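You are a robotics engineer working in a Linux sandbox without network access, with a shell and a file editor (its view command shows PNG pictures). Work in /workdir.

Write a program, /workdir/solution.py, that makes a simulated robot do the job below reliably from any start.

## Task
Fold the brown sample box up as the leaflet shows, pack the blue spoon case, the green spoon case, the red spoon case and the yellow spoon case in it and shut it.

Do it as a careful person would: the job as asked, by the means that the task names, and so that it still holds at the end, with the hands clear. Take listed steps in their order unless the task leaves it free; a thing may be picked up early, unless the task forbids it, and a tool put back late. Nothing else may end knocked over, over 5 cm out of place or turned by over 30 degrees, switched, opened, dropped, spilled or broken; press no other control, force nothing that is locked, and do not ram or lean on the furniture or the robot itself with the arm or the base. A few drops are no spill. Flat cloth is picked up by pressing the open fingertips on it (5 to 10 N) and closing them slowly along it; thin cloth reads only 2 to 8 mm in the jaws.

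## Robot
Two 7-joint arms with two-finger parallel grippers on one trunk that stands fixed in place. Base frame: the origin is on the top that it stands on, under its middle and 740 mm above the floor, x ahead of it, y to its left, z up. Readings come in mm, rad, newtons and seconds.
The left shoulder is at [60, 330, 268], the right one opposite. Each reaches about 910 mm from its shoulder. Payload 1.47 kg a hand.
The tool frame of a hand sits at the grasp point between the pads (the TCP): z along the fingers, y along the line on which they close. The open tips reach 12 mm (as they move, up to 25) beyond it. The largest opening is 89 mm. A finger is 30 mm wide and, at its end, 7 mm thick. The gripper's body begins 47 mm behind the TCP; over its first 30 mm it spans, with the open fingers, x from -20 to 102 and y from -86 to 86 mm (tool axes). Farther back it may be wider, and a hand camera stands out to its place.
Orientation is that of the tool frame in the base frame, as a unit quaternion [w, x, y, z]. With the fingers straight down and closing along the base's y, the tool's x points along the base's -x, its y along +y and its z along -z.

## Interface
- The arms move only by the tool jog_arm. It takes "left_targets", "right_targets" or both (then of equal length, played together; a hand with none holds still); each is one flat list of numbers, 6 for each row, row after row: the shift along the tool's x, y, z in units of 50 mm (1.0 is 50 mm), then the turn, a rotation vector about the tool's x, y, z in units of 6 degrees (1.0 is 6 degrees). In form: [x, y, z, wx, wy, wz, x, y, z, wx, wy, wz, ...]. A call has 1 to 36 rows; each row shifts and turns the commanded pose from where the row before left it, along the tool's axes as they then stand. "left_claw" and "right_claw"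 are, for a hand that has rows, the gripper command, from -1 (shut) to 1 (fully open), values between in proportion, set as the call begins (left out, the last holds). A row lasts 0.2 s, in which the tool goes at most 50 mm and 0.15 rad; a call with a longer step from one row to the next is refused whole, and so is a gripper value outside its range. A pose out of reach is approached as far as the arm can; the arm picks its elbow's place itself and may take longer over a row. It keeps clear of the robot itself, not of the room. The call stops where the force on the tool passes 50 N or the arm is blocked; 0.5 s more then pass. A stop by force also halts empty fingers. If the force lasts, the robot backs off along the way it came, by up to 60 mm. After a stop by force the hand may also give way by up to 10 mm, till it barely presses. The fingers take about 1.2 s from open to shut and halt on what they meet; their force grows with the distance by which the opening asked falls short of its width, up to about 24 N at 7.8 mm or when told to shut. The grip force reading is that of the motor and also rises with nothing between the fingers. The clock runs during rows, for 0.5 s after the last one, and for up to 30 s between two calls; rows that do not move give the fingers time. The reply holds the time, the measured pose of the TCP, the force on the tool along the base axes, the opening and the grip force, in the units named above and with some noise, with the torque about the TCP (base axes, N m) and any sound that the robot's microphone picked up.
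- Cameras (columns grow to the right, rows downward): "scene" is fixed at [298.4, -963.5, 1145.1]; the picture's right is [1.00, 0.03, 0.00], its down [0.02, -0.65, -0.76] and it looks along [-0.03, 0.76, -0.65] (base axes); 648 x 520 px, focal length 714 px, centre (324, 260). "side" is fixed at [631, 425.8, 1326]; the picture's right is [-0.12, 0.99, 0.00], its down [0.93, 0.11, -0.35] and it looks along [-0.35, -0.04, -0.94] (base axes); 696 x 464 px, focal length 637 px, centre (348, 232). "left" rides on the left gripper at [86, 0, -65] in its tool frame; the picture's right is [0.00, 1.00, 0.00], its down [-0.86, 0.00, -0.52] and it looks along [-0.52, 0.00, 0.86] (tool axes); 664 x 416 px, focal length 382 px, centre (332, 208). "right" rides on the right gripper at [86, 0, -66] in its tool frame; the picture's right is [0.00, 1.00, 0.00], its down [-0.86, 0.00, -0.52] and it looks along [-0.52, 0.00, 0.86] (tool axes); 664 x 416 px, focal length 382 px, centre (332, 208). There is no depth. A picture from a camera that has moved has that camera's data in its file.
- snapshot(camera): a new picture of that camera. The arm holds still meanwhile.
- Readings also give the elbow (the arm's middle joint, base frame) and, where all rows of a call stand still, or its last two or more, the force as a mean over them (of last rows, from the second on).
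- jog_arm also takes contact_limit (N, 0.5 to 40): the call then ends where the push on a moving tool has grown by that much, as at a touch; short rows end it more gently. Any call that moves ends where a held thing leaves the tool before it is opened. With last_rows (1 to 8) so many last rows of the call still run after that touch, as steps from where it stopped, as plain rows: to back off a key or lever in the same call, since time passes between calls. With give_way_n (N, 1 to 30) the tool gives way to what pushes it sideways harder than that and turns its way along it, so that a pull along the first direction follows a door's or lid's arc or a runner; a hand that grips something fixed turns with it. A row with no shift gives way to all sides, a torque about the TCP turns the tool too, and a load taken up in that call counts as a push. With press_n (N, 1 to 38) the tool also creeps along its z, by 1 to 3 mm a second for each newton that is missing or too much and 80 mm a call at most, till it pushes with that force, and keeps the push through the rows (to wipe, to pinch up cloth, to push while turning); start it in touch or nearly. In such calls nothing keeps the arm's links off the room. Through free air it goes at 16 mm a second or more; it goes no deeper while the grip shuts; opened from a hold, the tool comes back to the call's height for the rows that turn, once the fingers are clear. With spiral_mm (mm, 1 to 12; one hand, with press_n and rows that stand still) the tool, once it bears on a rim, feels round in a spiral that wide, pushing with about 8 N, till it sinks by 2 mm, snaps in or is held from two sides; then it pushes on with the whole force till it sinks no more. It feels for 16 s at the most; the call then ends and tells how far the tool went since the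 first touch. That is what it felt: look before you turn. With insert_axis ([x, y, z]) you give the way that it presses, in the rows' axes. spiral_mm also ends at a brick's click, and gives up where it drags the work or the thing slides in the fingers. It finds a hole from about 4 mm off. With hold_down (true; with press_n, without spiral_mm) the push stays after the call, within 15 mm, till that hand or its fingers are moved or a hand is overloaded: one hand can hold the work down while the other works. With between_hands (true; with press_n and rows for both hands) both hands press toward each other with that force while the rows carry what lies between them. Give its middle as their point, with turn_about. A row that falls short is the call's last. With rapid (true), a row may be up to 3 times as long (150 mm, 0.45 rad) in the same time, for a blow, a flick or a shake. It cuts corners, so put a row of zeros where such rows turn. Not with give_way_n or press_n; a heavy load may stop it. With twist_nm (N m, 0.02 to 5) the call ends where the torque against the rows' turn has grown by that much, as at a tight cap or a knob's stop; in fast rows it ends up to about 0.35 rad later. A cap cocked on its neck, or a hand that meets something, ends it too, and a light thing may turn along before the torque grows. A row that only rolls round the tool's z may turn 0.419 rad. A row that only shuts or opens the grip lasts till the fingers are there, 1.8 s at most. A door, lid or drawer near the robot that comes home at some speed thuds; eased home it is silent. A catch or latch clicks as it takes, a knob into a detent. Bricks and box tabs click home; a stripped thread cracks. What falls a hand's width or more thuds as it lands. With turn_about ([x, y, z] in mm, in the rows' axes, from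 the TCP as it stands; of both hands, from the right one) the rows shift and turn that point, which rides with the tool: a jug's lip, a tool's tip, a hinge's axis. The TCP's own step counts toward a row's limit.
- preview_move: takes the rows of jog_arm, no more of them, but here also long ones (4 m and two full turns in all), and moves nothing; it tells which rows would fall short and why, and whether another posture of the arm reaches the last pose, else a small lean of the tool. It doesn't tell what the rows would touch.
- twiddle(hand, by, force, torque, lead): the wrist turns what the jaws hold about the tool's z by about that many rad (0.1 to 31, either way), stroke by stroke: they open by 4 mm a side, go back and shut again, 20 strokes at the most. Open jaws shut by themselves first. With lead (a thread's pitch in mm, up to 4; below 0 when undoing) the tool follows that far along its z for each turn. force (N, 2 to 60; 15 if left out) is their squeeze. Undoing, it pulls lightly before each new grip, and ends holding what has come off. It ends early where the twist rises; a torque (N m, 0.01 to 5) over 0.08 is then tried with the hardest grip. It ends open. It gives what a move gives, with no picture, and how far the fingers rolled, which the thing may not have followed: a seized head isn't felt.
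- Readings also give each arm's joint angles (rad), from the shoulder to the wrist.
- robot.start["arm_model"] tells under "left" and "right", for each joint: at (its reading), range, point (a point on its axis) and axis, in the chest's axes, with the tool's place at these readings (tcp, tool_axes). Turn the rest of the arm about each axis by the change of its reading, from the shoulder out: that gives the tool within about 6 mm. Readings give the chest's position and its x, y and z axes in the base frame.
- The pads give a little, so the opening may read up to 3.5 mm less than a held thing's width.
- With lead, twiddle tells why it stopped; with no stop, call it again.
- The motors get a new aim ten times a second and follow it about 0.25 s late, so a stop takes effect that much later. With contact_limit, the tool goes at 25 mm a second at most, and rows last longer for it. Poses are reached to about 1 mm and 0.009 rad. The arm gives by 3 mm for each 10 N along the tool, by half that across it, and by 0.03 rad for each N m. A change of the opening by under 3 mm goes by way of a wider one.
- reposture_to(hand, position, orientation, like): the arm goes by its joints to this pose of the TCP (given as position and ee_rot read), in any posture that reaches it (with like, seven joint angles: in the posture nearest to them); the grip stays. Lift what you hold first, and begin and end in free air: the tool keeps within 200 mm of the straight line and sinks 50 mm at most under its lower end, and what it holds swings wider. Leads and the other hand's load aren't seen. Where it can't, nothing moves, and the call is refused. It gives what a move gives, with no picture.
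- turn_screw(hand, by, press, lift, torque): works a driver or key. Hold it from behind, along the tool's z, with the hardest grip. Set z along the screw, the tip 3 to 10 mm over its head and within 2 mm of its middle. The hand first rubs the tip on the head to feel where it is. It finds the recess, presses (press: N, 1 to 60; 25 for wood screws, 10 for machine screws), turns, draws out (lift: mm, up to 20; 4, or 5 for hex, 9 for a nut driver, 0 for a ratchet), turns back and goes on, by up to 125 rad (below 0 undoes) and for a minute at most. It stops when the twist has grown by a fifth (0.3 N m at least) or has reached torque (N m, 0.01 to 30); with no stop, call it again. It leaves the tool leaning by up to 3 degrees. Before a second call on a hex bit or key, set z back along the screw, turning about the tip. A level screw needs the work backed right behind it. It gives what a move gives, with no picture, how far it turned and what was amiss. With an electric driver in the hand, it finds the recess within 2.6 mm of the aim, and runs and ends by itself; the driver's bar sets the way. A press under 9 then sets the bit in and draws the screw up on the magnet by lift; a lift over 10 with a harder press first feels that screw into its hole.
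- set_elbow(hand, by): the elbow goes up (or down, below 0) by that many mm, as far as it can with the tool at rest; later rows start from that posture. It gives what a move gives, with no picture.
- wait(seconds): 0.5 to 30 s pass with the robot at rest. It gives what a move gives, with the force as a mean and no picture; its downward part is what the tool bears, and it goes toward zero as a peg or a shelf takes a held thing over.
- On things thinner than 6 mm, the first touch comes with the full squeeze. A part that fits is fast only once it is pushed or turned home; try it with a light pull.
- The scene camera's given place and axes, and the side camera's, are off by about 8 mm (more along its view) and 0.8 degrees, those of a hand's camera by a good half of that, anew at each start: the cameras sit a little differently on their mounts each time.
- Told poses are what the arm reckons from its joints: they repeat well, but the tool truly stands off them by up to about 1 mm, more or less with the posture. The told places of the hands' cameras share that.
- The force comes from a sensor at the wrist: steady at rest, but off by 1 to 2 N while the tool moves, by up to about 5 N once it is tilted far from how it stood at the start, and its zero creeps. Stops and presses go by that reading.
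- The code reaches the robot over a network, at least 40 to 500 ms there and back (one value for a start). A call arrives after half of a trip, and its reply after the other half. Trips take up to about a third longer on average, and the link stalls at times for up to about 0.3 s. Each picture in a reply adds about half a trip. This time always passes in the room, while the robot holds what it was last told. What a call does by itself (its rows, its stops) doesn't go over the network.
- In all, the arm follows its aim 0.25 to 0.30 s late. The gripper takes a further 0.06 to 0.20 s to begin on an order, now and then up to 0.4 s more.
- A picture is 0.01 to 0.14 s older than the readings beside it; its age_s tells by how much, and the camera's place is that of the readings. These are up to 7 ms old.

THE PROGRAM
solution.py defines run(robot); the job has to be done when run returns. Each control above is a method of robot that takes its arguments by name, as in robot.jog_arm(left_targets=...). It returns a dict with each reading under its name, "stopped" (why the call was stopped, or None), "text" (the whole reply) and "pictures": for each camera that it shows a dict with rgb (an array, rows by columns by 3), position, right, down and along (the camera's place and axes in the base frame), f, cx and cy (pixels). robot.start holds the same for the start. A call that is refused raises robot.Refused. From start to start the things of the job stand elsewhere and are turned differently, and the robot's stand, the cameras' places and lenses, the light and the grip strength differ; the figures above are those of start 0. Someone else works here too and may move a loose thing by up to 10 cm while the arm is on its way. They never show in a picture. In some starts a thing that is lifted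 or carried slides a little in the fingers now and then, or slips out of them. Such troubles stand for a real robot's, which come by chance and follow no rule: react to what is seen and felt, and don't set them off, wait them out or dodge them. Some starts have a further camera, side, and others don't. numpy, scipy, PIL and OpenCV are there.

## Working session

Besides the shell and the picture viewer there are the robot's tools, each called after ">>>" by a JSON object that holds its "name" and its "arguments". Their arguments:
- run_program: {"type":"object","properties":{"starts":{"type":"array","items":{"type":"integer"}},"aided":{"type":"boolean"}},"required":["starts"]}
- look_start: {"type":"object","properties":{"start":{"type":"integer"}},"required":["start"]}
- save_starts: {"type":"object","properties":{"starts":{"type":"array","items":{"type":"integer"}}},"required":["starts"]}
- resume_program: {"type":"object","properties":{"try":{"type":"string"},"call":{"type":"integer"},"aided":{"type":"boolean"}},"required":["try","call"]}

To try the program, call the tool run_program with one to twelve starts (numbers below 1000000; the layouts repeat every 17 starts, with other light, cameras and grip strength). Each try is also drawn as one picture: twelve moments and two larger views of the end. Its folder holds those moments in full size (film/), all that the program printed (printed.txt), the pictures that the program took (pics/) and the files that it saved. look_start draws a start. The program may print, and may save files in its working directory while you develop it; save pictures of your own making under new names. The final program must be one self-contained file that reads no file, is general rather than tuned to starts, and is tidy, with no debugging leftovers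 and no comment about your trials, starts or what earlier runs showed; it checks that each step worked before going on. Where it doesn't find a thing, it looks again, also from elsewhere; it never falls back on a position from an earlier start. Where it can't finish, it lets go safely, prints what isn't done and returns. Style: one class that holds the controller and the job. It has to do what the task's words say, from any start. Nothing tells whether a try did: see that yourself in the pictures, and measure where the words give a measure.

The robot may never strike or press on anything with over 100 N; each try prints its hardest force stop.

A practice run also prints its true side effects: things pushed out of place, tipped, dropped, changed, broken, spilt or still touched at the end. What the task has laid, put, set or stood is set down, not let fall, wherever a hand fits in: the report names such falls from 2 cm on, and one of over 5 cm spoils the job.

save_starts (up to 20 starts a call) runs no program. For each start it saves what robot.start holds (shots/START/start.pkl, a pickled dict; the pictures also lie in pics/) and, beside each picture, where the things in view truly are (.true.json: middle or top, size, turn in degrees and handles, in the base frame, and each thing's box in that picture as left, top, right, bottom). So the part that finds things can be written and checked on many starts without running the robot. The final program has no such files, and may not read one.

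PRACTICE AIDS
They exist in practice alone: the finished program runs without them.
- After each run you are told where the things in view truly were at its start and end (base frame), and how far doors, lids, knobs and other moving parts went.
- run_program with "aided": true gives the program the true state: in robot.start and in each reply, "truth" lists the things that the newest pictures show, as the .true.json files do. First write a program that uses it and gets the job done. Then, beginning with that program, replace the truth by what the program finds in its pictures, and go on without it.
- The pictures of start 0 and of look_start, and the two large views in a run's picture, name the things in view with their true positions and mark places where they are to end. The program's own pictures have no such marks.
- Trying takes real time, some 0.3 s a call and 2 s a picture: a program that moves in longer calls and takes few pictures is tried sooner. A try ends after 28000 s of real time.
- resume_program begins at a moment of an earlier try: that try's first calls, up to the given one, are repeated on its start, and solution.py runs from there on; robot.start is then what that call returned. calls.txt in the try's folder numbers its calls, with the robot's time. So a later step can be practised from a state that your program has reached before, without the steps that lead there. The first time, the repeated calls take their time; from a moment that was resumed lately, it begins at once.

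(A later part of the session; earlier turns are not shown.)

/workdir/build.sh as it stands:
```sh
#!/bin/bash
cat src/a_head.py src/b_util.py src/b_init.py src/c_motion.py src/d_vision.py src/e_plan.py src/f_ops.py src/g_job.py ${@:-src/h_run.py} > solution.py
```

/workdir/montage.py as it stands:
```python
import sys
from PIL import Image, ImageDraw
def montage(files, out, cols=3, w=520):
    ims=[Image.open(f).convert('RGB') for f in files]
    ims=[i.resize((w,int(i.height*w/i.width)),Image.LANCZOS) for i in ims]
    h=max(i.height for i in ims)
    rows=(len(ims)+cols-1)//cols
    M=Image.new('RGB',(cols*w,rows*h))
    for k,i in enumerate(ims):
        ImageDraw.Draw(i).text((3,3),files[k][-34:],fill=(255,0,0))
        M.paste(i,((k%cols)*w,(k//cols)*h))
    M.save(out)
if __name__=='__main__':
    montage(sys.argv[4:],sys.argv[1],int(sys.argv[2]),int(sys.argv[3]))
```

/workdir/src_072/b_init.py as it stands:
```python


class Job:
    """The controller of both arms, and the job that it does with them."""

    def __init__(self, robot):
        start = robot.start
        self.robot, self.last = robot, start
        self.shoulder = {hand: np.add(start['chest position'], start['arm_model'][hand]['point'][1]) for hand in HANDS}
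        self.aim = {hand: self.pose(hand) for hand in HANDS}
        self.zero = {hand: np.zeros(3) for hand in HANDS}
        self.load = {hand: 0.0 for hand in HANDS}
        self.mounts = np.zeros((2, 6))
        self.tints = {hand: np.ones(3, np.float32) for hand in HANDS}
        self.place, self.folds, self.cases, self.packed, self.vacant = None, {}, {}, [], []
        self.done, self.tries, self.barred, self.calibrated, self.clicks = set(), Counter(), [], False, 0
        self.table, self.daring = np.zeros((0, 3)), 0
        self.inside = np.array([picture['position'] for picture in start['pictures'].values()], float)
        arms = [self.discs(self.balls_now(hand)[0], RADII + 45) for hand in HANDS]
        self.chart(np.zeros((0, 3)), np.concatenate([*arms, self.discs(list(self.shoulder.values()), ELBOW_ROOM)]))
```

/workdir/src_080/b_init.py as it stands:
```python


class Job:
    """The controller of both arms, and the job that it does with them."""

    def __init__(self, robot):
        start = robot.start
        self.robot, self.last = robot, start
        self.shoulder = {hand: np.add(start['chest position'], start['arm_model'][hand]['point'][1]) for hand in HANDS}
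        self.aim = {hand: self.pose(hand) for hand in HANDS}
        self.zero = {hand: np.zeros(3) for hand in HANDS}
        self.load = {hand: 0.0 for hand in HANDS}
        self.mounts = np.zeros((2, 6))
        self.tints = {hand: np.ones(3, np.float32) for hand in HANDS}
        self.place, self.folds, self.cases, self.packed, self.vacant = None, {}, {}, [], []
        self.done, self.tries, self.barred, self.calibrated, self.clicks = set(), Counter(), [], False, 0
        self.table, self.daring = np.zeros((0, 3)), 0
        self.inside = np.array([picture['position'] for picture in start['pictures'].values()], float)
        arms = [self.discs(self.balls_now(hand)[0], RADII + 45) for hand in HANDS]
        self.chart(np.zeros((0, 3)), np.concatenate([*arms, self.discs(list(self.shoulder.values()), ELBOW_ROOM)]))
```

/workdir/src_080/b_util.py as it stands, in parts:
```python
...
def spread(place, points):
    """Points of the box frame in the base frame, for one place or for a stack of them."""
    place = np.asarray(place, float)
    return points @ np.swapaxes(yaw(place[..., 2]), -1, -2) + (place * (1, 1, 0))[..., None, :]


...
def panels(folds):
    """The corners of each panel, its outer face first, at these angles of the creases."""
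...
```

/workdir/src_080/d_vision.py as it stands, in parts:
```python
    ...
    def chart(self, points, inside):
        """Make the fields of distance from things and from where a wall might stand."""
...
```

View /workdir/runs/080_start100/film.png

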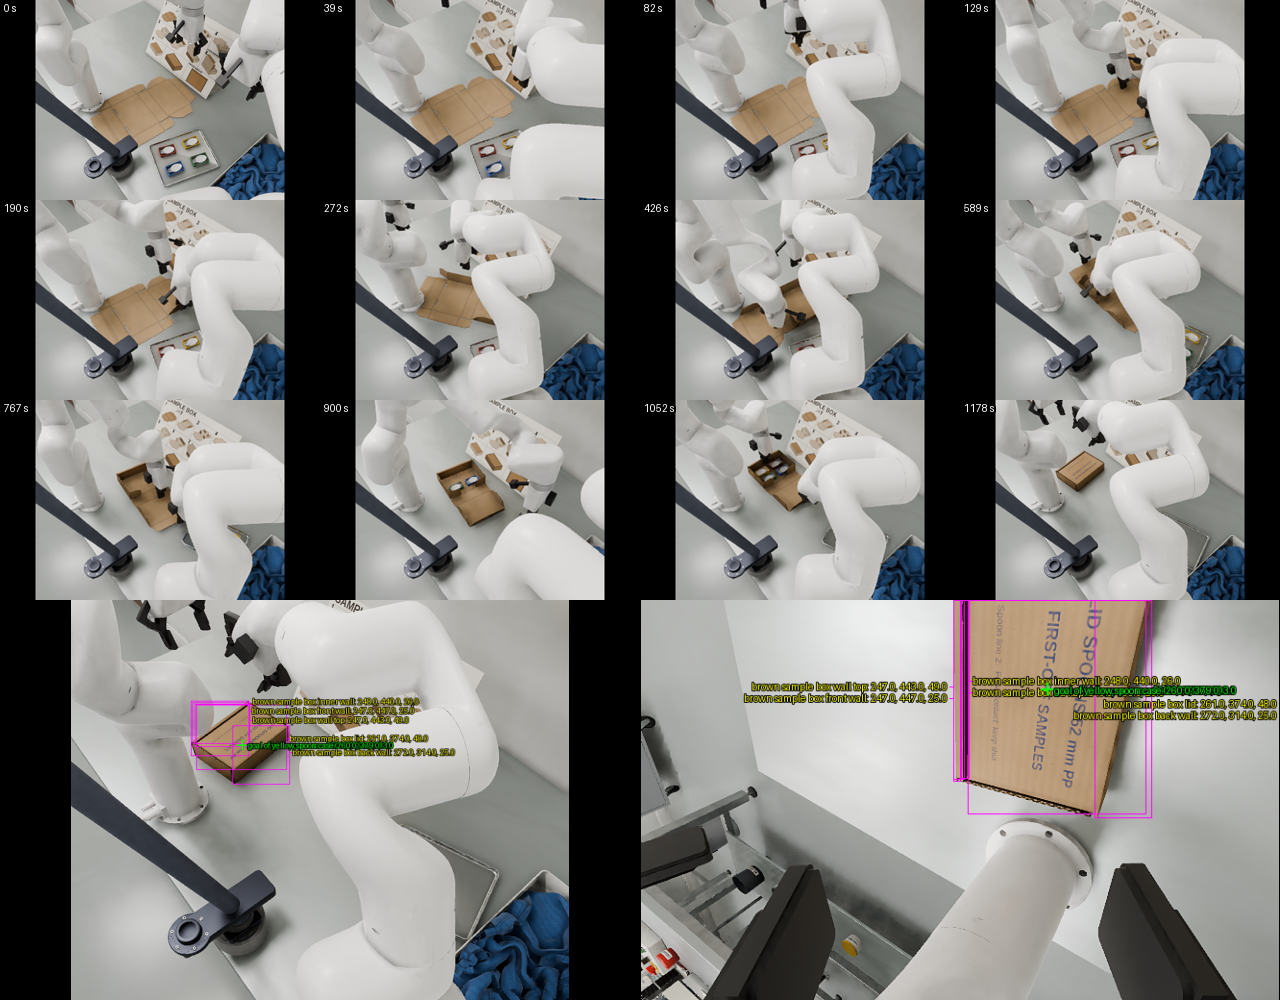

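```bash
cd /workdir; cat src/d_vision.py | sed -n '/def discs/,$p'; ls dev
```

```text
    def discs(middles, radii):
        circles = heading(np.arange(0, 360, 15)) * np.reshape(radii, (-1, 1, 1))
        return (np.asarray(middles)[:, None] + circles).reshape(-1, 3)

    def table_edges(self, points):
        """Long lines at the table's height with the robot and the box on one side: half-planes, and points on them."""
        stands = np.array([self.place, *self.shoulder.values(), *self.cases.values()])[:, :2]
        cells = np.unique(np.round(points[:, :2] / 6), axis=0) * 6
        lines, ends = [], []
        for _ in range(8):
            normals = heading(np.arange(0, 180, .5))[:, :2]
            votes = np.array([np.histogram(cells @ normal, 800, (-1600, 1600))[0] for normal in normals])
            votes = ndimage.convolve1d(votes, [1, 2, 1], axis=1)
            turn, step = np.unravel_index(votes.argmax(), votes.shape)
            normal, offset = normals[turn], step * 4.0 - 1598
            on = abs(cells @ normal - offset) < 9
            along = normal[::-1] * (1, -1)
            marks = 20 * np.unique(np.round(cells[on] @ along / 20))
            cells = cells[~on]
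            unbroken = marks[:-7][marks[7:] - marks[:-7] == 140]
            sides = np.sign(offset - stands @ normal)
            if len(unbroken) and np.ptp(marks) >= 260 and abs(sides.sum()) == len(sides):
                lines.append(np.r_[-normal, offset] * sides[0])
                ends += [np.r_[normal * offset + along * mark, 0] for mark in (unbroken[0], unbroken[-1] + 140)]
        return np.reshape(lines, (-1, 3)), np.reshape(ends, (-1, 3))

    def map_room(self, triples):
        """Sort what the stereo pictures show into the robot, the box, the table's edges and other things."""
        clouds = []
        for middle, *others in triples:
            points = np.concatenate([self.depth(middle, other) for other in others])
            off = np.min([(norm(points[:, None] - balls) - RADII).min(1) for balls in middle.balls.values()], axis=0)
            clouds.append(points[off > 25])
        points = np.concatenate(clouds)
        points = points[self.off_robot(points) > 12]
        corner, size = self.place[:2] - 500, (500, 500)
        outline = [spread(self.place, corners)[:, :2] for corners in panels(self.folds).values()]
        on_box = cv2.dilate(self.raster(outline, corner, size, 2.0), np.ones((9, 9)))
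        points = points[on_box[tuple(np.clip((points[:, :2] - corner) / 2, 0, 499).astype(int).T)] == 0]
        cells, index, counts = np.unique(np.round(points / 6), axis=0, return_inverse=True, return_counts=True)
        points = np.stack([np.bincount(index.ravel(), column) for column in points.T], -1) / counts[:, None]
        crowd = np.array([counts[near].sum() for near in cKDTree(points).query_ball_point(points, 18)])
        extent = cKDTree(points).query_ball_point(points, 40, return_length=True)
        tall = (points[:, 2] > 9) & (crowd > 60) & (extent > 25)
        alone = cKDTree(np.r_[points[tall, :2], [[0, 0]]]).query(points[:, :2])[0] > 14
        self.table, ends = self.table_edges(points[alone & (points[:, 2] < 9)])
        things = points[tall | ~alone & (crowd > 60) & (abs(points[:, 2] - 8) < 12)]
        things = things[(self.support(things) > 12) | (things[:, 2] > 20)]
        things[:, 2] = np.maximum(things[:, 2], 0)
        tree = cKDTree(things[:, :2])
        _, groups = connected_components(tree.sparse_distance_matrix(tree, 15))
        things = things[np.isin(groups, groups[self.off_robot(things) > np.where(things[:, 2] > 30, 75, 130)])]
        unseen = things[things[:, 2] > 100, None] + UP * np.arange(20, 360, 20)[:, None]
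        work = np.r_[spread(self.place, edges(self.folds)), np.reshape(list(self.cases.values()), (-1, 3))]
        self.chart(np.r_[things, unseen.reshape(-1, 3)], np.r_[things, ends, self.discs(work, 150)])

    def support(self, points):
        """How far points lie inside the table's edges."""
        return (points[..., :2] @ self.table[:, :2].T + self.table[:, 2]).min(-1, initial=999)

    # ------------------------------------------------------------------ looking round

    def lookouts(self, hand, targets):
        """Free poses to look down from, and which of the targets each shows."""
        spots = grid(np.arange(0, 520, 50), np.arange(-700, 701, 50), [LOOKOUT]).reshape(-1, 3)
        turns = np.array([axes(-UP, heading(angle)) for angle in range(0, 360, 30)])
        points, turns = np.repeat(spots, len(turns), 0), np.tile(turns, (len(spots), 1, 1))
        free = np.min([self.room(hand, points + turns @ step, turns) for step in (0 * U, *STEREO_STEPS)], axis=0) > 10
        points, turns = points[free], turns[free]
        eyes = points + turns @ CAMERA_PLACE
        sight = targets - eyes[:, None]
        local = sight @ (turns @ CAMERA_AXES)
        right, down = np.moveaxis(local[..., :2] / np.maximum(local[..., 2:], 1), -1, 0)
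        shown = (abs(right) < .72) & (down > -.42) & (down < np.where(abs(right) < .25, .08, .4))
        for foot in (*self.shoulder.values(), 0 * U):
            flat, off = sight[..., :2], foot[:2] - eyes[:, None, :2]
            nearest = flat * np.clip(dot(off, flat) / np.maximum(dot(flat, flat), 1), 0, 1)[..., None]
            shown &= norm(nearest - off) > FOOT_RADIUS
        return list(zip(points, turns)), shown

    def views(self, targets, hands=HANDS, again=.1):
        """Go to one lookout after the other, each the best for what is least seen yet; yields the hand."""
        options = [(hand, pose, shown) for hand in hands for pose, shown in zip(*self.lookouts(hand, targets))]
        weights = np.ones((len(options), len(targets)))
        shown = np.array([option[2] for option in options]).reshape(weights.shape)
        sides = np.array([option[1][1][:, 0] for option in options])
        for _ in range(min(len(options), 16)):
            far = np.array([norm(pose[0] - self.aim[hand][0]) for hand, pose, _ in options])
            best = int(np.argmax((weights * shown).sum(1) * (1 - far / 4000)))
            hand, pose, seen = options[best]
            gain = (weights[best] * seen).mean()
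            alike = (1 + sides @ sides[best]) / 2
            weights[:, seen] *= (again + (1 - again) * again * (1 - alike))[:, None]
            try:
                self.travel({hand: pose})
            except Trouble:
                weights[best] = 0
                continue
            yield hand, gain

    def stereo(self, hand):
        """Three pictures of a hand's camera: from where it is and from a step along each of its picture's axes."""
        start, shots = self.aim[hand], [self.snap(hand)]
        for step in STEREO_STEPS:
            self.jog({hand: [moved(start, start[1] @ step)]}, rest=1)
            shots.append(self.snap(hand))
        return shots
base.py
c1.py
c2.py
c3.py
catch.py
dry.py
e1.py
e10.py
e11.py
e12.py
e13.py
e14.py
e15.py
e16.py
e17.py
e18.py
e19.py
e2.py
e20.py
e21.py
e22.py
e23.py
e3.py
e4.py
e5.py
e6.py
e7.py
e8.py
e9.py
ears.py
ed.py
errs.py
fake.py
fears.py
g1.py
g2.py
g3.py
g4.py
h1.py
model.py
o1.py
ops.py
ortho.py
p1.py
p2.py
p3.py
p4.py
p5.py
p6.py
q1.py
q2.py
roll.py
rolls.py
s1.py
s1run.py
s2run.py
s3run.py
s4run.py
st.py
sv
t1.py
t2.py
t3.py
t4.py
v1.py
v2.py
v3.py
v4.py
w.py
x1.py
x2.py
x3.py
x4.py
x5.py
x6.py
```

```bash
cd /workdir; sed -n 373,422p runs/080_start100/log.txt | cut -c1-170; sed -n '/def chart/,/def discs/p' src/d_vision.py; cat dev/p1.py; ls runs/080_start83 runs/080_start100
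```

```text
== STEP right back ear call 283 try 2 t 457 real 798 mem 453
  MOVE right back ear right [ 32.  -97.1  42.3] [1. 0. 0.] [270.2 121.   -6.2] -> [295.2 246.   93.8] 11 cost 2673 14s
284 473s rep move_box/travel R [ 163.  -234.8  250.1] F[ 0.3 -0.1  0. ] g0.0 
285 475s rep move_box/travel L [ 67.5 157.7 124.3] F[0.3 0.  0. ] g0.0 
286 477s rep move_box/travel L [-62.4 396.  249.6] F[0.8 0.4 0.3] g0.0 
287 482s rep move_box/travel R [ 32.  -96.4 124.9] F[ 0.5 -0.   0.2] g0.0 
288 snap right confirm/look/snap
  FIT 1.00 [273.2 120.3  -6.7] RW=95 LS=77 LFE=80 LBE=90 RS=84 RFE=80 RBE=-35
  TRU ERR [ 2.2 -0.4 -0.7] tilt 0 RBE=-33 RW=90 RS=81 LBE=90 RFE=79 LS=74 LFE=77
289 484s jog slide/pinch/grip R [ 29.6 -95.7 124.8] F[0.5 0.1 0.3] g24.1 
290 485s jog slide/pinch/descend R [ 32.3 -96.1 124.4] F[0.3 0.1 0.1] g24.1 
291 489s jog slide/pinch/descend R [ 31.6 -96.   42. ] F[-0.1 -0.  -0.2] g24.1 
292 492s jog slide/pinch/grip R [ 31.9 -97.3  42.3] F[-0.3  0.4  0.3] g2.6 
293 494s jog move_box/slide R [ -1.1 -25.6  42.9] F[ 0.2 -0.2 -0.1] g2.6 
294 497s jog move_box/slide R [123.5  -6.7  42.7] F[0.1 0.2 0.1] g2.6 
295 499s jog move_box/slide R [ 131.5 -112.7   42.8] F[-0.1  0.4  0. ] g3.3 
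296 500s jog move_box/slide R [ 30.4 -98.5  43.8] F[ 1.1  0.5 -0.1] g3.3 
297 502s jog move_box/let_go/grip R [ 31.9 -97.1  42.6] F[ 0.1 -0.  -0.2] g24.1 
298 503s jog move_box/let_go R [ 32.  -96.9  52.9] F[0.2 0.2 0.1] g24.1 
299 504s jog move_box/let_go/rise R [ 31.5 -96.6 124.1] F[-0.1 -0.1 -0.4] g24.1 
300 snap right locate/look/snap
  FIT 0.85 [300.4 247.7  93.3] RW=93 LS=80 LFE=80 LBE=90 RS=83 RFE=80 RBE=-33
  TRU ERR [ 1.6 -1.5 -0.7] tilt 0 RBE=-33 RW=90 RS=80 LBE=90 RFE=78 LS=79 LFE=77
301 506s jog tuck_ear/begin/grip L [275.9  33.3 249.3] F[ 0.4 -0.4  0.2] g0.0 R [ 31.1 -91.2 124.7] F[-0.1 -0.1  0. ] g0.0 
302 509s rep tuck_ear/begin/travel R [-196.5  112.1  124.8] F[ 0.7 -0.5  0.4] g0.0 
303 511s rep tuck_ear/begin/travel R [-71.  132.4 124.9] F[-0.2  0.3  0.3] g0.0 
304 514s rep tuck_ear/begin/travel L [104.3 -39.4 124.6] F[ 0.5 -0.8  0.6] g0.0 
305 snap left confirm/look/snap
306 snap right confirm/look/snap
  FIT 1.00 [298.8 246.4  93.4] RW=91 LS=82 LFE=80 LBE=90 RS=80 RFE=80 RBE=-29
  TRU ERR [ 0.4  0.1 -0.6] tilt 0 RBE=-32 RW=90 RS=80 LBE=90 RFE=78 LS=79 LFE=77
307 516s jog tuck_ear/press/descend L [104.5 -39.1 124.8] F[ 0.5 -0.8  0.5] g0.0 
308 520s jog tuck_ear/press/descend L [103.  -38.4  32.7] F[ 0.2 -0.1  0.1] g0.0 
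309 522s jog tuck_ear/press L [103.5 -38.8  27.5] F[ 0.3 -0.6  2.6] g0.0 
310 523s jog tuck_ear/press/bear L [103.6 -38.9  26.4] F[-0.8  3.3 12.4] g0.0 
311 524s jog tuck_ear/press/bear L [103.6 -39.1  26.2] F[-1.1  5.4 19. ] g0.0 
312 snap right confirm/look/snap
  FIT 0.99 [299.9 246.5  93.4] RW=91 LS=82 LFE=80 LBE=90 RS=82 RFE=80 RBE=-32
  TRU ERR [-0.5  0.2  0.4] tilt 0 RBE=-32 RW=90 RS=80 LBE=90 RFE=78 LS=79 LFE=77
313 526s jog tuck_ear/descend l F[-1.1  5.3 18.9] R [-70.8 132.6 125. ] F[-0.3  0.  -0.3] g0.0 
314 530s jog tuck_ear/descend l F[-1.3  5.5 18.9] R [-70.3 132.2  40.3] F[ 0.2 -0.2  0.4] g0.0 
315 538s jog tuck_ear l F[-1.3  5.2 18.8] R [-32.6  66.   40. ] F[-0.  -0.6  0.9] g0.0 
316 542s jog tuck_ear l F[-1.1  4.9 18.8] 
317 543s jog tuck_ear l F[-0.7  5.  18.6] R [-90.4  61.5  39.5] F[ 0.1 -0.   0.7] g0.0 
318 544s jog tuck_ear/settle/let_go L [105.5 -39.4  30.1] F[0.1 0.3 0.6] g0.0 R [-89.7  61.1  49.4] F[ 0.2 -0.   0.5] g0.0 
319 545s jog settle/let_go/rise L [105.7 -39.4 123.6] F[ 0.1 -0.   0.3] g0.0 R [-90.5  61.6 125. ] F[ 0.3 -0.1  0.6] g0.0 
320 snap left settle/look/snap
321 snap right settle/look/snap
  FIT 0.89 [298.3 247.2  93.6] RW=94 LS=79 LFE=80 LBE=90 RS=76 RFE=80 RBE=90
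  TRU ERR [-0.6  1.7 -0.4] tilt 0 RBE=92 RW=90 RS=73 LBE=90 RFE=78 LS=79 LFE=77
    def chart(self, points, inside):
        """Make the fields of distance from things and from where a wall might stand."""
        def distances(solids):
            cells = np.round((solids - MAP_CORNER) / CELL).astype(int)
            empty = np.ones(MAP_SHAPE, bool)
            empty[tuple(cells[np.all((cells >= 0) & (cells < MAP_SHAPE), axis=1)].T)] = False
            return ndimage.distance_transform_edt(empty, CELL)

        self.inside = np.concatenate([self.inside, inside])
        walls = ConvexHull(self.inside[:, :2]).equations
        ground = MAP_CORNER[:2] + CELL * grid(*map(range, MAP_SHAPE[:2]))
        within = -(ground @ walls[:, :2].T + walls[:, 2]).max(-1)
        self.field = np.minimum(distances(np.concatenate([points, self.robot_parts()])), within[..., None])
        self.ground = np.minimum(cKDTree(points[:, :2]).query(ground)[0], np.maximum(within, 28 + within / 10))

    @staticmethod
    def discs(middles, radii):
from v3 import *
def job(n):
    j=Job.__new__(Job); j.__dict__.update(pickle.load(open(f'sv/job{n}.pkl','rb'))); j.done=set(); j.packed=[]; j.goal=None; j.barred=[]; j.daring=0; j.vacant=[]
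    j.cases={c:np.r_[j.T[c+' spoon case']['centre'][:2],j.T[c+' spoon case']['yaw']] for c in HUES}
    return j
def finish(j,name,way):
    j.done.add(name)
    if 'side' in name: j.folds[name]=82; j.folds[name[:-4]+'front ear']=j.folds[name[:-4]+'back ear']=-33
    elif name=='front wall': j.folds.update(ROLLED)
    elif name in HUES: j.packed.append(way.slot); j.vacant.append(j.cases[name])
    elif name=='back wall': j.folds.update({'back wall':40,'lid':2})
    else: j.folds[name]=72 if name=='flap' else 83
def simulate(j,n,im=None):
    log=[]; t0=time.time(); k=.42
    def px(p): return np.int32(np.c_[(900-p[:,1])*k,(770-p[:,0])*k])
    for it in range(60):
      try:
        steps=j.steps()
        if not steps: break
        if not j.done: steps=j.opening(steps)
        name,st,act=steps[0]
        if name in HUES and not j.grasps(name):
            ok=[s for s,g,t in itertools.product(j.vacant,j.grasps(name,CASE_LENGTH),(90,-90)) if j.can_grasp(g.hand,placed(s+UP*t,g.held),CASE_LENGTH)]
            if not ok: raise Trouble('unreachable '+name)
            j.cases[name]=ok[0]; log.append('DRAW')
        M,O=j.leeway(name,st(name),j.place[None],99); m=M.max(0); o=[O[M[:,0].argmax()]] if O else []
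        if m[0]>0: finish(j,name,o[0][0]); j.daring=0; log.append('%s%s%.0f'%(''.join(w[0] for w in name.split()).upper(),o[0][1][0],m[0]))
        else:
            p=j.plan_move(steps); leg=p.leg if j.done else p.leg[:8]; j.place=leg[-1]; log.append('>%s%d(%.0f,%.0f,%.0f)'%(p.hand[0],len(leg),*leg[-1][:2],wrap(leg[-1][2])))
            if im is not None:
                cv2.polylines(im,[px(leg)],False,(0,0,0),2)
                for c in panels(j.folds).values(): cv2.polylines(im,[px(spread(j.place,c[:len(c)//2]))],True,[(255,0,0),(0,150,0),(0,0,255),(0,0,0)][len(j.done)//4])
      except Trouble as e:
        log.append('!!'+name); j.tries[name]+=1; j.daring=min(10,j.daring+5*isinstance(e,NoPlace))
        if j.tries[name]>4: break
    print(n,' '.join(log),'%.0fs'%(time.time()-t0),flush=True)
if __name__=='__main__':
  ims=[]
  for n in map(int,sys.argv[1:]):
    j=job(n); im=mapim(j).copy(); simulate(j,n,im); cv2.putText(im,str(n),(5,25),0,1,(0,0,0),2); ims.append(im)
  for i in range(0,len(ims),6): save(f'v/plan{sys.argv[1]}_{i//6}.png',ims[i:i+6])
runs/080_start100:
calls.txt
film
film.png
log.txt
pics
printed.txt
solution.py
state117.pkl
state168.pkl
state218.pkl
state235.pkl
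state254.pkl
state275.pkl
state279.pkl
state283.pkl
state321.pkl
state390.pkl
state437.pkl
state469.pkl
state478.pkl
state497.pkl
state505.pkl
state524.pkl
state532.pkl
state554.pkl
state562.pkl
state591.pkl
state640.pkl
state71.pkl

runs/080_start83:
calls.txt
film
film.png
log.txt
pics
printed.txt
solution.py
state103.pkl
state107.pkl
state111.pkl
state115.pkl
state119.pkl
state123.pkl
state127.pkl
state131.pkl
state135.pkl
state139.pkl
state143.pkl
state147.pkl
state151.pkl
state61.pkl
state95.pkl
state99.pkl
```

```bash
cd /workdir; sed -n 1,122p runs/080_start83/log.txt | cut -c1-150 | grep -v "snap\|TRU" | head -100
```

```text
1 4s jog survey/grip L [437.  152.1 241.9] F[ 0.   0.1 -0.1] g0.0 R [ 402.7 -228.5  290.8] F[ 0.1 -0.1 -0.1] g0.0 
2 6s rep survey/travel R [249.7 -50.2 270. ] F[0.  0.1 0.1] g0.0 
4 7s jog survey/stereo R [250.   -4.3 269.8] F[ 0.  -0.2 -0.1] g0.0 
6 9s jog survey/stereo R [211.  -49.9 246.5] F[0.  0.2 0.1] g0.0 
8 13s rep survey/travel L [349.9 200.  270. ] F[0.2 0.  0.1] g0.0 
10 15s jog survey/stereo L [327.8 160.8 269.8] F[0.3 0.1 0.1] g0.0 
12 16s jog survey/stereo L [383.3 181.7 246.1] F[-0.1  0.   0.3] g0.0 
14 18s rep survey/travel R [145.3 -11.  169.7] F[ 0.1  0.2 -0.1] g0.0 
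15 REFUSED it found no way there; nothing moved
  NOWAY the left arm was refused its way: it found no way there; nothing moved
15 20s rep survey/travel L [400.2 300.3 270. ] F[ 0.1 -0.1  0. ] g0.0 
17 22s jog survey/stereo L [360.6 277.6 269.8] F[0.1 0.1 0.2] g0.0 
19 23s jog survey/stereo L [419.3 266.6 246.2] F[ 0.1 -0.2  0.3] g0.0 
21 26s rep survey/travel R [ 399.9 -199.8  270.2] F[-0.2  0.2 -0.2] g0.0 
23 27s jog survey/stereo R [ 422.8 -160.7  270.1] F[-0.1  0.1 -0.2] g0.0 
25 29s jog survey/stereo R [ 366.8 -180.8  246.2] F[0.1 0.1 0. ] g0.0 
27 32s rep survey/travel L [399.9 500.6 270.3] F[ 0.  -0.1 -0.2] g0.0 
29 33s jog survey/stereo L [422.5 460.8 270.3] F[ 0.2 -0.1 -0.1] g0.0 
31 35s jog survey/stereo L [433.  519.3 246.6] F[ 0.  -0.1  0.1] g0.0 
33 41s rep survey/travel R [350.  -99.8 269.5] F[0.  0.  0.1] g0.0 
35 43s jog survey/stereo R [ 305.  -100.3  269.5] F[0.  0.1 0. ] g0.0 
37 44s jog survey/stereo R [ 349.9 -138.4  246.6] F[-0.1 -0.2 -0.2] g0.0 
  FIT 0.64 [169.9 150.8 173.9] 
  CASE blue [ 138.7 -141.5  165. ] 0.75 true ([141.0, -143.0, 14.0], -16.0, 0)
  CASE green [ 235.3 -180.   159. ] 0.51 true ([234.0, -175.0, 14.0], -21.0, 0)
  CASE red [163.5 -70.  159. ] 0.74 true ([165.0, -73.0, 14.0], -23.0, 0)
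  CASE yellow [ 262.4 -109.6  162. ] 0.64 true ([258.0, -105.0, 14.0], -17.0, 0)
39 58s rep survey/calibrate/travel L [360.  337.2 124.6] F[0.2 0.  0. ] g0.0 
40 59s rep survey/calibrate/travel L [349.5 199.7 270.3] F[-0.1  0.1  0. ] g0.0 
42 61s jog survey/calibrate/stereo L [388.8 177.3 269.8] F[0. 0. 0.] g0.0 
44 62s jog survey/calibrate/stereo L [368.9 233.7 245.8] F[ 0.3 -0.1  0.1] g0.0 
46 65s rep survey/calibrate/travel L [294.2 142.  124.6] F[-0.1  0.1  0. ] g0.0 
47 67s rep survey/calibrate/travel L [249.9  -0.8 270.4] F[0.2 0.  0. ] g0.0 
48 68s rep survey/calibrate/travel R [ 379.  -245.3  249.8] F[ 0.1 -0.3 -0.2] g0.0 
50 70s jog survey/calibrate/stereo L [204.8   0.4 269.7] F[ 0.3 -0.1  0.1] g0.0 
52 72s jog survey/calibrate/stereo L [250.  -38.1 246.1] F[ 0.4 -0.1  0.2] g0.0 
54 74s rep survey/calibrate/travel L [407.2 130.5 249.5] F[ 0.2 -0.1 -0.3] g0.0 
55 76s rep survey/calibrate/travel R [250.8  -0.6 270.2] F[ 0.  -0.2 -0.2] g0.0 
57 79s jog survey/calibrate/stereo R [204.7   0.  269.9] F[ 0.  -0.4  0.1] g0.0 
59 80s jog survey/calibrate/stereo R [250.1 -38.4 246.4] F[-0.1 -0.3  0. ] g0.0 
  NOWAY there is no free way for the arms
  NOWAY there is no free way for the arms
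  NOWAY there is no free way for the arms
61 93s rep survey/calibrate/travel R [200.   49.9 270.4] F[ 0.  -0.4  0. ] g0.0 
  FIT 0.97 [170.2 147.4 174.2] 
  CASE blue [ 142.1 -143.3  165. ] 0.81 true ([141.0, -143.0, 14.0], -16.0, 0)
  CASE green [ 234.4 -172.9  159. ] 0.67 true ([234.0, -175.0, 14.0], -21.0, 0)
  CASE red [165.4 -72.7 159. ] 0.78 true ([165.0, -73.0, 14.0], -23.0, 0)
  CASE yellow [ 257.5 -104.1  165. ] 0.65 true ([258.0, -105.0, 14.0], -17.0, 0)
  MOVE flap right [-165.     0.    21.9] [ 0. -1.  0.] [170.2 147.4 174.2] -> [145.2 147.4 174.2] 2 cost 890 1s
== STEP left wing call 61 try 0 t 93 real 220 mem 375
62 107s rep crease/begin/travel L [-185.  -139.9  125.2] F[-0.2 -0.1  0. ] g0.0 
63 108s rep crease/begin/travel R [-185.2   59.7  125. ] F[-0.   0.2  0. ] g0.0 
  FIT 1.00 [170.7 147.7 174.3] 
66 110s jog crease/press/descend R [-185.    59.1  125.3] F[0.1 0.1 0.1] g0.0 
67 115s jog crease/press/descend R [-184.6   58.    33. ] F[-0.1  0.2  0. ] g0.0 
68 117s jog crease/press R [-185.1   58.2   27.5] F[0.4 0.6 2.3] g0.0 
69 118s jog crease/press/bear R [-185.3   58.    27. ] F[1.4 2.  7.8] g0.0 
70 120s jog crease/press/bear R [-185.3   57.8   26.5] F[ 3.6  5.3 15.8] g0.0 
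71 121s jog crease/press/bear R [-185.6   57.2   26.4] F[ 4.9  7.7 21.7] g0.0 
72 122s jog crease/press/bear R [-185.8   57.1   26.5] F[ 4.4  7.6 23. ] g0.0 
73 123s jog crease/press/bear R [-185.8   57.    26.4] F[ 5.1  8.9 25.3] g0.0 
  FIT 1.00 [172.1 148.  174.7] 
75 125s jog prise/catch_edge/descend L [-184.7 -138.4  125.2] F[ 0.  -0.1 -0.1] g0.0 r F[ 5.1  8.7 25.2] 
76 130s jog prise/catch_edge/descend L [-184.9 -138.1   28.7] F[ 0.2  0.  -0.4] g0.0 r F[ 4.9  8.3 25. ] 
77 132s jog crease/prise/catch_edge L [-184.9 -137.9   24.5] F[-0.2 -0.1 -0.1] g0.0 r F[ 4.8  8.3 25.1] 
78 133s jog crease/prise/catch_edge L [-185.2 -137.9   24.3] F[-0.1 -0.1  1.9] g0.0 r F[ 4.7  8.3 24.7] 
79 135s jog crease/prise/catch_edge L [-184.6 -132.2   24.2] F[ 0.1 -2.1  3. ] g0.0 r F[ 4.7  8.1 24.7] 
80 137s jog crease/prise/catch_edge L [-184.7 -130.8   24.3] F[ 0.1 -4.3  3.4] g0.0 r F[ 4.7  8.  24.7] 
81 139s jog crease/prise/catch_edge L [-184.7 -130.1   24.4] F[  0.2 -11.    3.9] g0.0 r F[ 4.7  8.  24.5] 
82 140s jog crease/prise L [-184.6 -129.5   28.4] F[ -1.6 -11.4  -0.5] g0.0 r F[ 4.6  8.  24.6] 
83 142s jog crease/prise L [-184.6 -127.7   36. ] F[ -2.  -10.8  -0.9] g0.0 r F[ 4.7  8.1 24.7] 
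84 144s jog crease/prise L [-184.6 -122.7   45.4] F[ -0.5 -11.7   2.8] g0.0 r F[ 4.6  7.9 24.6] 
85 146s jog crease/prise L [-184.7 -114.6   54.5] F[ 1.  -9.8  6.1] g0.0 r F[ 4.4  7.8 24.4] 
86 147s jog crease/prise L [-184.  -121.    62.9] F[ 0.  -0.2 -0.1] g0.0 r F[ 4.5  8.  24.6] 
87 148s jog crease/prise L [-184.7 -140.8  125.3] F[-0.2 -0.  -0.1] g0.0 r F[ 4.5  7.9 24.5] 
  FIT 0.98 [172.5 146.2 175.1] LW=20
89 150s jog crease L [-184.4 -139.8   27.5] F[-0.2 -0.2  0. ] g0.0 r F[ 4.5  7.6 24.4] 
90 158s jog crease L [-184.7  -63.6   34.2] F[-0.9 -1.9  2.3] g0.0 r F[ 4.   8.  24.5] 
91 160s jog crease L [-184.7  -62.7   93.3] F[-0.2 -0.1 -0.3] g0.0 r F[ 4.   8.  24.4] 
92 161s jog crease/settle/let_go L [-184.9  -62.6  103.1] F[-0.1 -0.2 -0.3] g0.0 R [-183.2   59.9   26.8] F[-0.5 -2.5  6. ] g0.0 
93 163s jog settle/let_go/rise L [-184.7  -62.7  125. ] F[-0.3 -0.1 -0.3] g0.0 R [-182.2   63.1  123.6] F[0.4 0.1 0. ] g0.0 
  FIT 0.91 [171.2 146.9 174.1] LW=95
```

```bash
cd /workdir; ./build.sh; grep -n "def mapim" -A22 dev/v3.py; cat > dev/m1.py <<'E'
from p1 import *
def load(a):
    run,call=a.split(':'); j=Job.__new__(Job); j.__dict__.update(pickle.load(open(f'runs/{run}/state{call}.pkl','rb'))); j.daring=0; j.vacant=[]; j.tries=Counter()
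    j.chart(j.things,np.zeros((0,3))); return j
def draw(j,k=.8):
    im=np.full((int(800*k),int(1400*k),3),255,np.uint8)
    def px(p): return np.int32(np.c_[(750-p[:,1])*k,(680-p[:,0])*k])
    for p,q in zip(j.things,px(j.things)):
        if p[2]<130: cv2.circle(im,tuple(map(int,q)),2,(255,0,0) if p[2]>60 else (0,150,0) if p[2]>20 else (0,0,255),-1)
    h=j.inside[ConvexHull(j.inside[:,:2]).vertices]; cv2.polylines(im,[px(h)],True,(128,128,128))
    for c in panels(j.folds).values(): cv2.polylines(im,[px(spread(j.place,c[:len(c)//2]))],True,(0,0,0))
    for s in j.shoulder.values(): cv2.circle(im,tuple(map(int,px(s[None])[0])),int(64*k),(0,0,0))
    cv2.circle(im,tuple(map(int,px(np.zeros((1,3)))[0])),int(50*k),(0,0,0))
    for c in j.cases.values(): cv2.polylines(im,[px(spread(c,np.array([(-31,-18,0),(31,-18,0),(31,18,0),(-31,18,0)])))],True,(200,0,200))
    return im
if __name__=='__main__':
    ims=[draw(load(a)) for a in sys.argv[1:]]
    cv2.imwrite('v/m.png',np.concatenate(ims,0)[...,::-1])
E
python dev/m1.py 080_start83:95 080_start100:283
```

```text
2:def mapim(j,pts=None,k=.42):
3-    im=np.full((int(1300*k),int(2000*k),3),255,np.uint8)
4-    def px(p): return np.int32(np.c_[(1000-p[:,1])*k,(900-p[:,0])*k])
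5-    g=MAP_CORNER[:2]+CELL*grid(*map(range,MAP_SHAPE[:2])).reshape(-1,2)
6-    for x,y in px(g[(j.field[:,:,44].ravel()<=0)&(np.arange(len(g))%3==0)]): cv2.circle(im,(x,y),0,(0,0,0),-1)
7-    for x,y in px(g[(j.support(g)<0)]): cv2.circle(im,(x+2,y+2),0,(0,160,255),-1)
8-    if pts is not None:
9-        for x,y in px(pts): cv2.circle(im,(x,y),0,(190,190,190),-1)
10-    t=j.things[np.argsort(j.things[:,2])]
11-    for (x,y),z in zip(px(t),t[:,2]): cv2.circle(im,(x,y),1,(0,170,0) if z<20 else (0,0,255) if z<60 else (255,140,0) if z<150 else (255,0,0),-1)
12-    for c in panels(j.folds).values(): cv2.polylines(im,[px(spread(j.place,c[:len(c)//2]))],True,(140,90,30))
13-    for sh in j.shoulder.values(): cv2.circle(im,tuple(px(sh[None])[0]),int(66*k),(0,0,0))
14-    for n in ('box leaflet','steel tray','laundry basket'):
15-        if n in j.T:
16-            t=j.T[n]; s=np.array(t['size'])/2; c=spread((*t['centre'][:2],t['yaw']),np.array([(a*s[0],b*s[1],0) for a,b in ((1,1),(1,-1),(-1,-1),(-1,1))])); cv2.polylines(im,[px(c)],True,(200,0,200))
17-    return im[int(130*k):int(1230*k),int(100*k):int(1900*k)]
18-if __name__=='__main__':
19-  ims=[]
20-  for n in map(int,sys.argv[1:]):
21-    j,triples,cal=load(n); shots=[t[0] for t in triples]; t0=time.time()
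22-    j.balance(shots+cal); j.search(shots); j.fit(shots,reaches=(24,12,6)); b=j.fit(shots+cal,reaches=(12,12,6,4),calibrate=True)
23-    j.spot_cases(shots+cal,HUES); e=[]
24-    for c in HUES:
```

View /workdir/v/m.png

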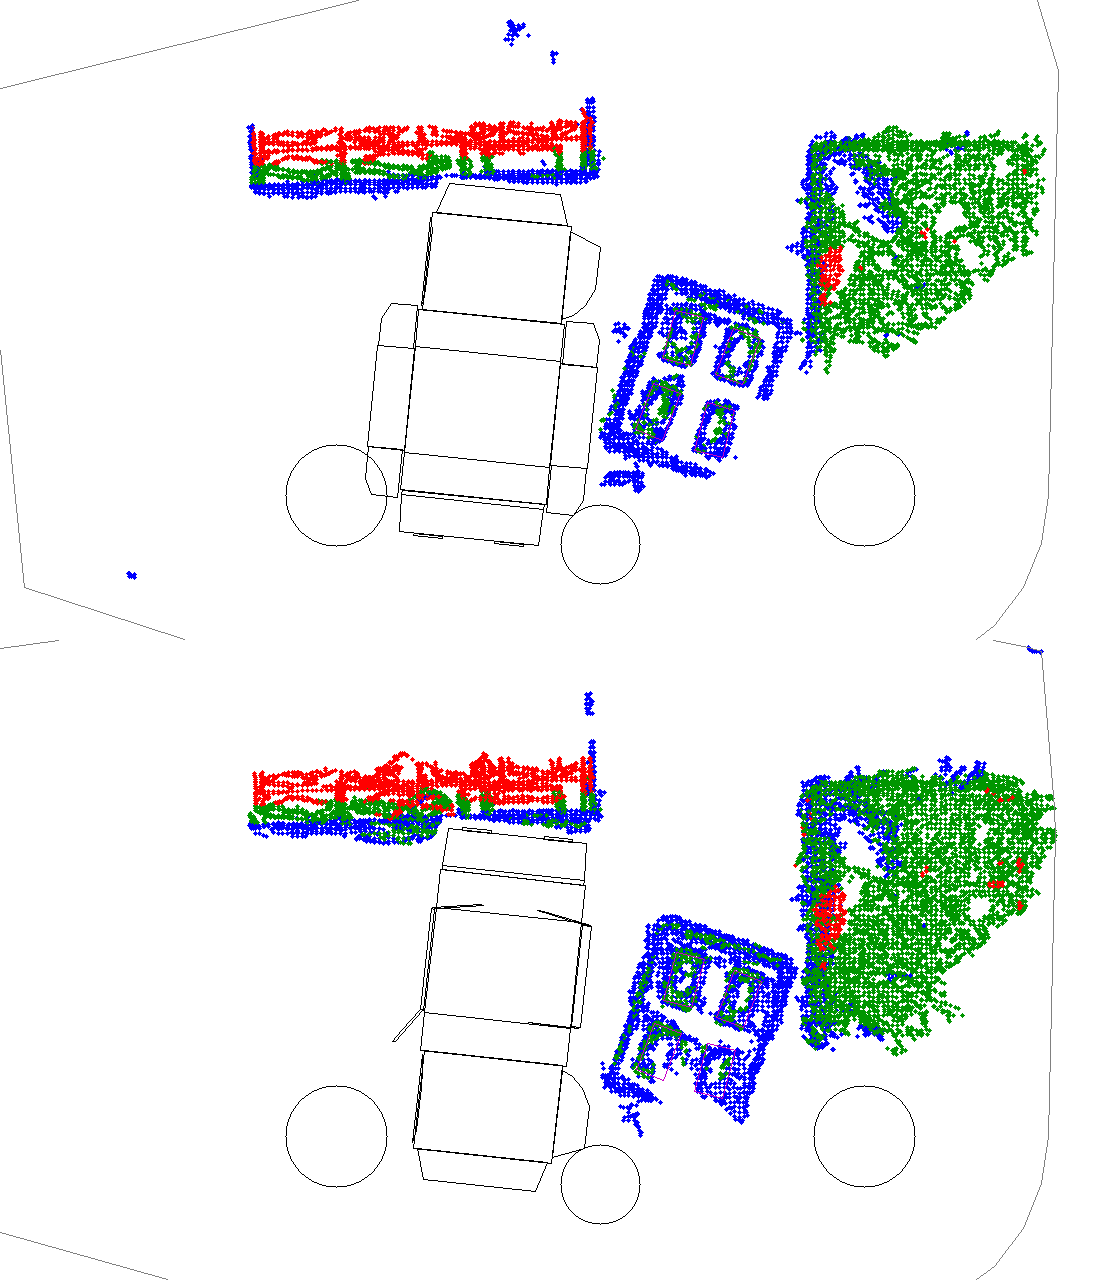

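```bash
cd /workdir; cat pic.py | head -30; ls runs/080_start100/pics | sed -n 1,400p | tr '\n' ' ' | cut -c1-1500; sed -n 329,372p runs/080_start100/log.txt | cut -c1-140 | grep -v "FIT\|TRU"; sed -n 423,450p runs/080_start100/log.txt | cut -c1-140| grep -v "FIT\|TRU"
```

```text
"""pic.py RUN cols call...: montage of the pictures of these snapshot calls -> v/m.png"""
import sys,glob,re,subprocess
run=sys.argv[1]
snaps=[int(l.split()[0]) for l in open(f'runs/{run}/log.txt') if re.match(r'\d+ snap',l)]
files=[f for f in sorted(glob.glob(f'runs/{run}/pics/*.png'),key=lambda f:(int(f.split('/')[-1].split('_')[0]),f)) if not f.split('/')[-1].startswith('000')]
files=files[-len(snaps):]
subprocess.run(['python','montage.py','v/m.png',sys.argv[2],'664']+[files[snaps.index(int(c))] for c in sys.argv[3:]])
000_left.json 000_left.png 000_right.json 000_right.png 000_scene.json 000_scene.png 000_side.json 000_side.png 004_right.json 004_right.png 006_right.json 006_right.png 008_right.json 008_right.png 011_left.json 011_left.png 013_left.json 013_left.png 015_left.json 015_left.png 021_left.json 021_left.png 023_left.json 023_left.png 026_left.json 026_left.png 028_right.json 028_right.png 030_right.json 030_right.png 032_right.json 032_right.png 035_right.json 035_right.png 037_right.json 037_right.png 039_right.json 039_right.png 042_left.json 042_left.png 044_left.json 044_left.png 046_left.json 046_left.png 050_left.json 050_left.png 053_left.json 053_left.png 055_left.json 055_left.png 062_left.json 062_left.png 064_left.json 064_left.png 067_left.json 067_left.png 069_right.json 069_right.png 071_right.json 071_right.png 074_right.json 074_right.png 079_right.json 079_right.png 081_right.json 081_right.png 083_right.json 083_right.png 086_right.json 086_right.png 091_left.json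 091_left.png 092_right.json 092_right.png 099_right.json 099_right.png 115_right.json 115_right.png 133_right.json 133_right.png 140_left.json 140_left.png 141_right.json 141_right.png 146_right.json 146_right.png 159_right.json 159_right.png 163_left.json 163_left.png 164_right.json 164_right.png 174_left.json 174_left.png 191_left.json 191_left.png 198_left.json 198_left.png 199_right.json 199_right.png 203_right.json 203_right.png 218_right.json 218_right.png 223_left.json 223_left.png 224_right.j
== STEP right front ear call 254 try 0 t 409 real 711 mem 453
255 412s rep tuck_ear/begin/travel R [ 162.4 -233.1  170. ] F[0.1 0.2 0.1] g0.0 
256 414s rep tuck_ear/begin/travel L [-104.8  -39.6  124.7] F[-0.8 -0.5 -0.4] g0.0 
257 417s rep tuck_ear/begin/travel R [  82.4 -153.7  125.2] F[-0.6  0.1 -0.2] g0.0 
258 420s rep tuck_ear/begin/travel R [ 70.7 132.5 124.8] F[-0.1  0.1  0.4] g0.0 
259 snap left confirm/look/snap
260 snap right confirm/look/snap
261 422s jog tuck_ear/press/descend L [-104.5  -39.5  124.7] F[-1.  -0.5 -0.2] g0.0 
262 426s jog tuck_ear/press/descend L [-104.2  -39.6   34.3] F[ 0.2 -0.2 -0.1] g0.0 
263 428s jog tuck_ear/press L [-104.1  -39.2   27.7] F[ 0.2 -0.2  0. ] g0.0 
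264 429s jog tuck_ear/press/bear L [-104.2  -39.5   27. ] F[-0.7  3.2 10. ] g0.0 
265 430s jog tuck_ear/press/bear L [-104.2  -39.5   26.7] F[-1.3  5.5 16.7] g0.0 
266 431s jog tuck_ear/press/bear L [-104.2  -39.6   26.6] F[-1.5  6.7 20.5] g0.0 
267 snap right confirm/look/snap
268 432s jog tuck_ear/descend l F[-1.7  7.  20.2] R [ 71.5 132.2 125.3] F[-0.4  0.1 -0.1] g0.0 
269 436s jog tuck_ear/descend l F[-1.5  6.6 20.3] R [ 71.3 132.3  40.2] F[0.2 0.1 0.2] g0.0 
270 441s jog tuck_ear l F[-1.3  6.2 19.9] R [36.  61.4 40.3] F[ 1.1 -0.4 -0.1] g0.0 
271 442s jog tuck_ear l F[-1.7  6.1 20.1] R [92.6 62.8 40.1] F[-0.1  0.1 -0.1] g0.0 
272 443s jog tuck_ear/settle/let_go L [-106.2  -42.2   29.9] F[-0.1 -0.2  0. ] g0.0 R [92.6 62.4 50.1] F[0.2 0.  0. ] g0.0 
273 445s jog settle/let_go/rise L [-106.6  -41.7  125.9] F[ 0.4 -0.4 -0.1] g0.0 R [ 92.3  62.8 124.9] F[0.3 0.2 0.1] g0.0 
274 snap left settle/look/snap
275 snap right settle/look/snap
== STEP right back ear call 275 try 0 t 445 real 773 mem 453
!! TROUBLE right back ear there is no place for the box where the right back ear can be reached
276 450s jog recover/locate/overlook L [-105.2  -40.1  270.5] F[ 0.5 -0.2 -0.1] g0.0 
277 451s jog recover/locate/overlook R [ 93.4  62.9 268.6] F[-0.   0.2 -0.1] g0.0 
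278 snap left locate/look/snap
279 snap right locate/look/snap
== STEP right back ear call 279 try 1 t 451 real 786 mem 453
!! TROUBLE right back ear there is no place for the box where the right back ear can be reached
280 456s jog recover/locate/overlook 
281 457s jog recover/locate/overlook 
282 snap left locate/look/snap
283 snap right locate/look/snap
== STEP front wall call 321 try 0 t 545 real 984 mem 453
322 549s rep roll_front/begin/travel L [179.6 -14.7 124.7] F[-0.2  1.2 -0.1] g0.0 
323 553s rep roll_front/begin/travel R [-194.   115.8  124.7] F[ 0.1 -0.   0.5] g0.0 
324 556s rep roll_front/begin/travel R [-31.5  48.3 124.8] F[-0.  -0.1  0.4] g0.0 
325 snap left confirm/look/snap
326 snap right confirm/look/snap
327 558s jog roll_front/press/descend R [-31.7  48.  124.6] F[0.1 0.1 0.2] g0.0 
328 562s jog roll_front/press/descend R [-30.7  48.3  32.9] F[ 0.1 -0.2  0.3] g0.0 
329 564s jog roll_front/press R [-30.2  47.4  28. ] F[-0.5 -0.1  3.2] g0.0 
330 566s jog roll_front/press/bear R [-30.1  46.8  27.6] F[-2.   0.3  8.2] g0.0 
331 567s jog roll_front/press/bear R [-29.6  46.1  27.1] F[-4.3  1.3 14.5] g0.0 
332 568s jog roll_front/press/bear R [-28.9  45.9  26.8] F[-6.8  2.5 19.4] g0.0 
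333 570s jog roll_front/press/bear R [-28.5  45.7  26.7] F[-7.6  2.7 22.5] g0.0 
334 570s jog roll_front/press/bear R [-28.1  45.4  26.9] F[-8.5  2.9 24.3] g0.0 
335 snap left confirm/look/snap
336 572s jog prise/catch_edge/descend L [177.3 -15.4 124.8] F[-0.1  0.5  0.2] g0.0 r F[-7.8  2.9 23.8] 
337 576s jog prise/catch_edge/descend L [177.8 -15.   28.7] F[0.  0.  0.2] g0.0 r F[-6.2  1.9 22.5] 
338 578s jog lift_front/prise/catch_edge L [177.8 -14.9  24.6] F[0.  0.1 0. ] g0.0 r F[-6.   2.  22.4] 
339 579s jog lift_front/prise/catch_edge L [177.8 -15.   24.5] F[-0.5  0.9  2.7] g0.0 r F[-5.8  1.8 22.3] 
340 581s jog lift_front/prise/catch_edge L [171.9 -15.5  24.3] F[1.7 1.  2.8] g0.0 r F[-5.4  1.6 21.9] 
341 583s jog lift_front/prise/catch_edge L [171.  -15.5  24.5] F[7.3 0.2 1.6] g0.0 r F[-5.5  1.6 21.9] 
342 584s jog lift_front/prise/catch_edge L [170.2 -16.4  24.3] F[ 9.8 -0.6  0.6] g0.0 r F[-5.5  1.7 22.2] 
343 585s jog lift_front/prise/catch_edge L [169.4 -17.4  24.7] F[11.7 -1.3 -0.1] g0.0 r F[-6.1  1.7 22.3] 
344 587s jog roll_front/lift_front/prise L [168.9 -17.3  32.8] F[11.3 -1.6  0.4] g0.0 r F[-6.2  1.7 22.4] 
```

```bash
cd /workdir; python pic.py 080_start100 3 275 278 279 282 283 288 300 306 321; ls runs/080_start100/pics/*right.json | tail -3; ls runs/080_start100/film
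```

```text
runs/080_start100/pics/697_right.json
runs/080_start100/pics/719_right.json
runs/080_start100/pics/748_right.json
00_0s.png
01_39s.png
02_82s.png
03_129s.png
04_190s.png
05_272s.png
06_426s.png
07_589s.png
08_767s.png
09_900s.png
10_1052s.png
11_1178s.png
```

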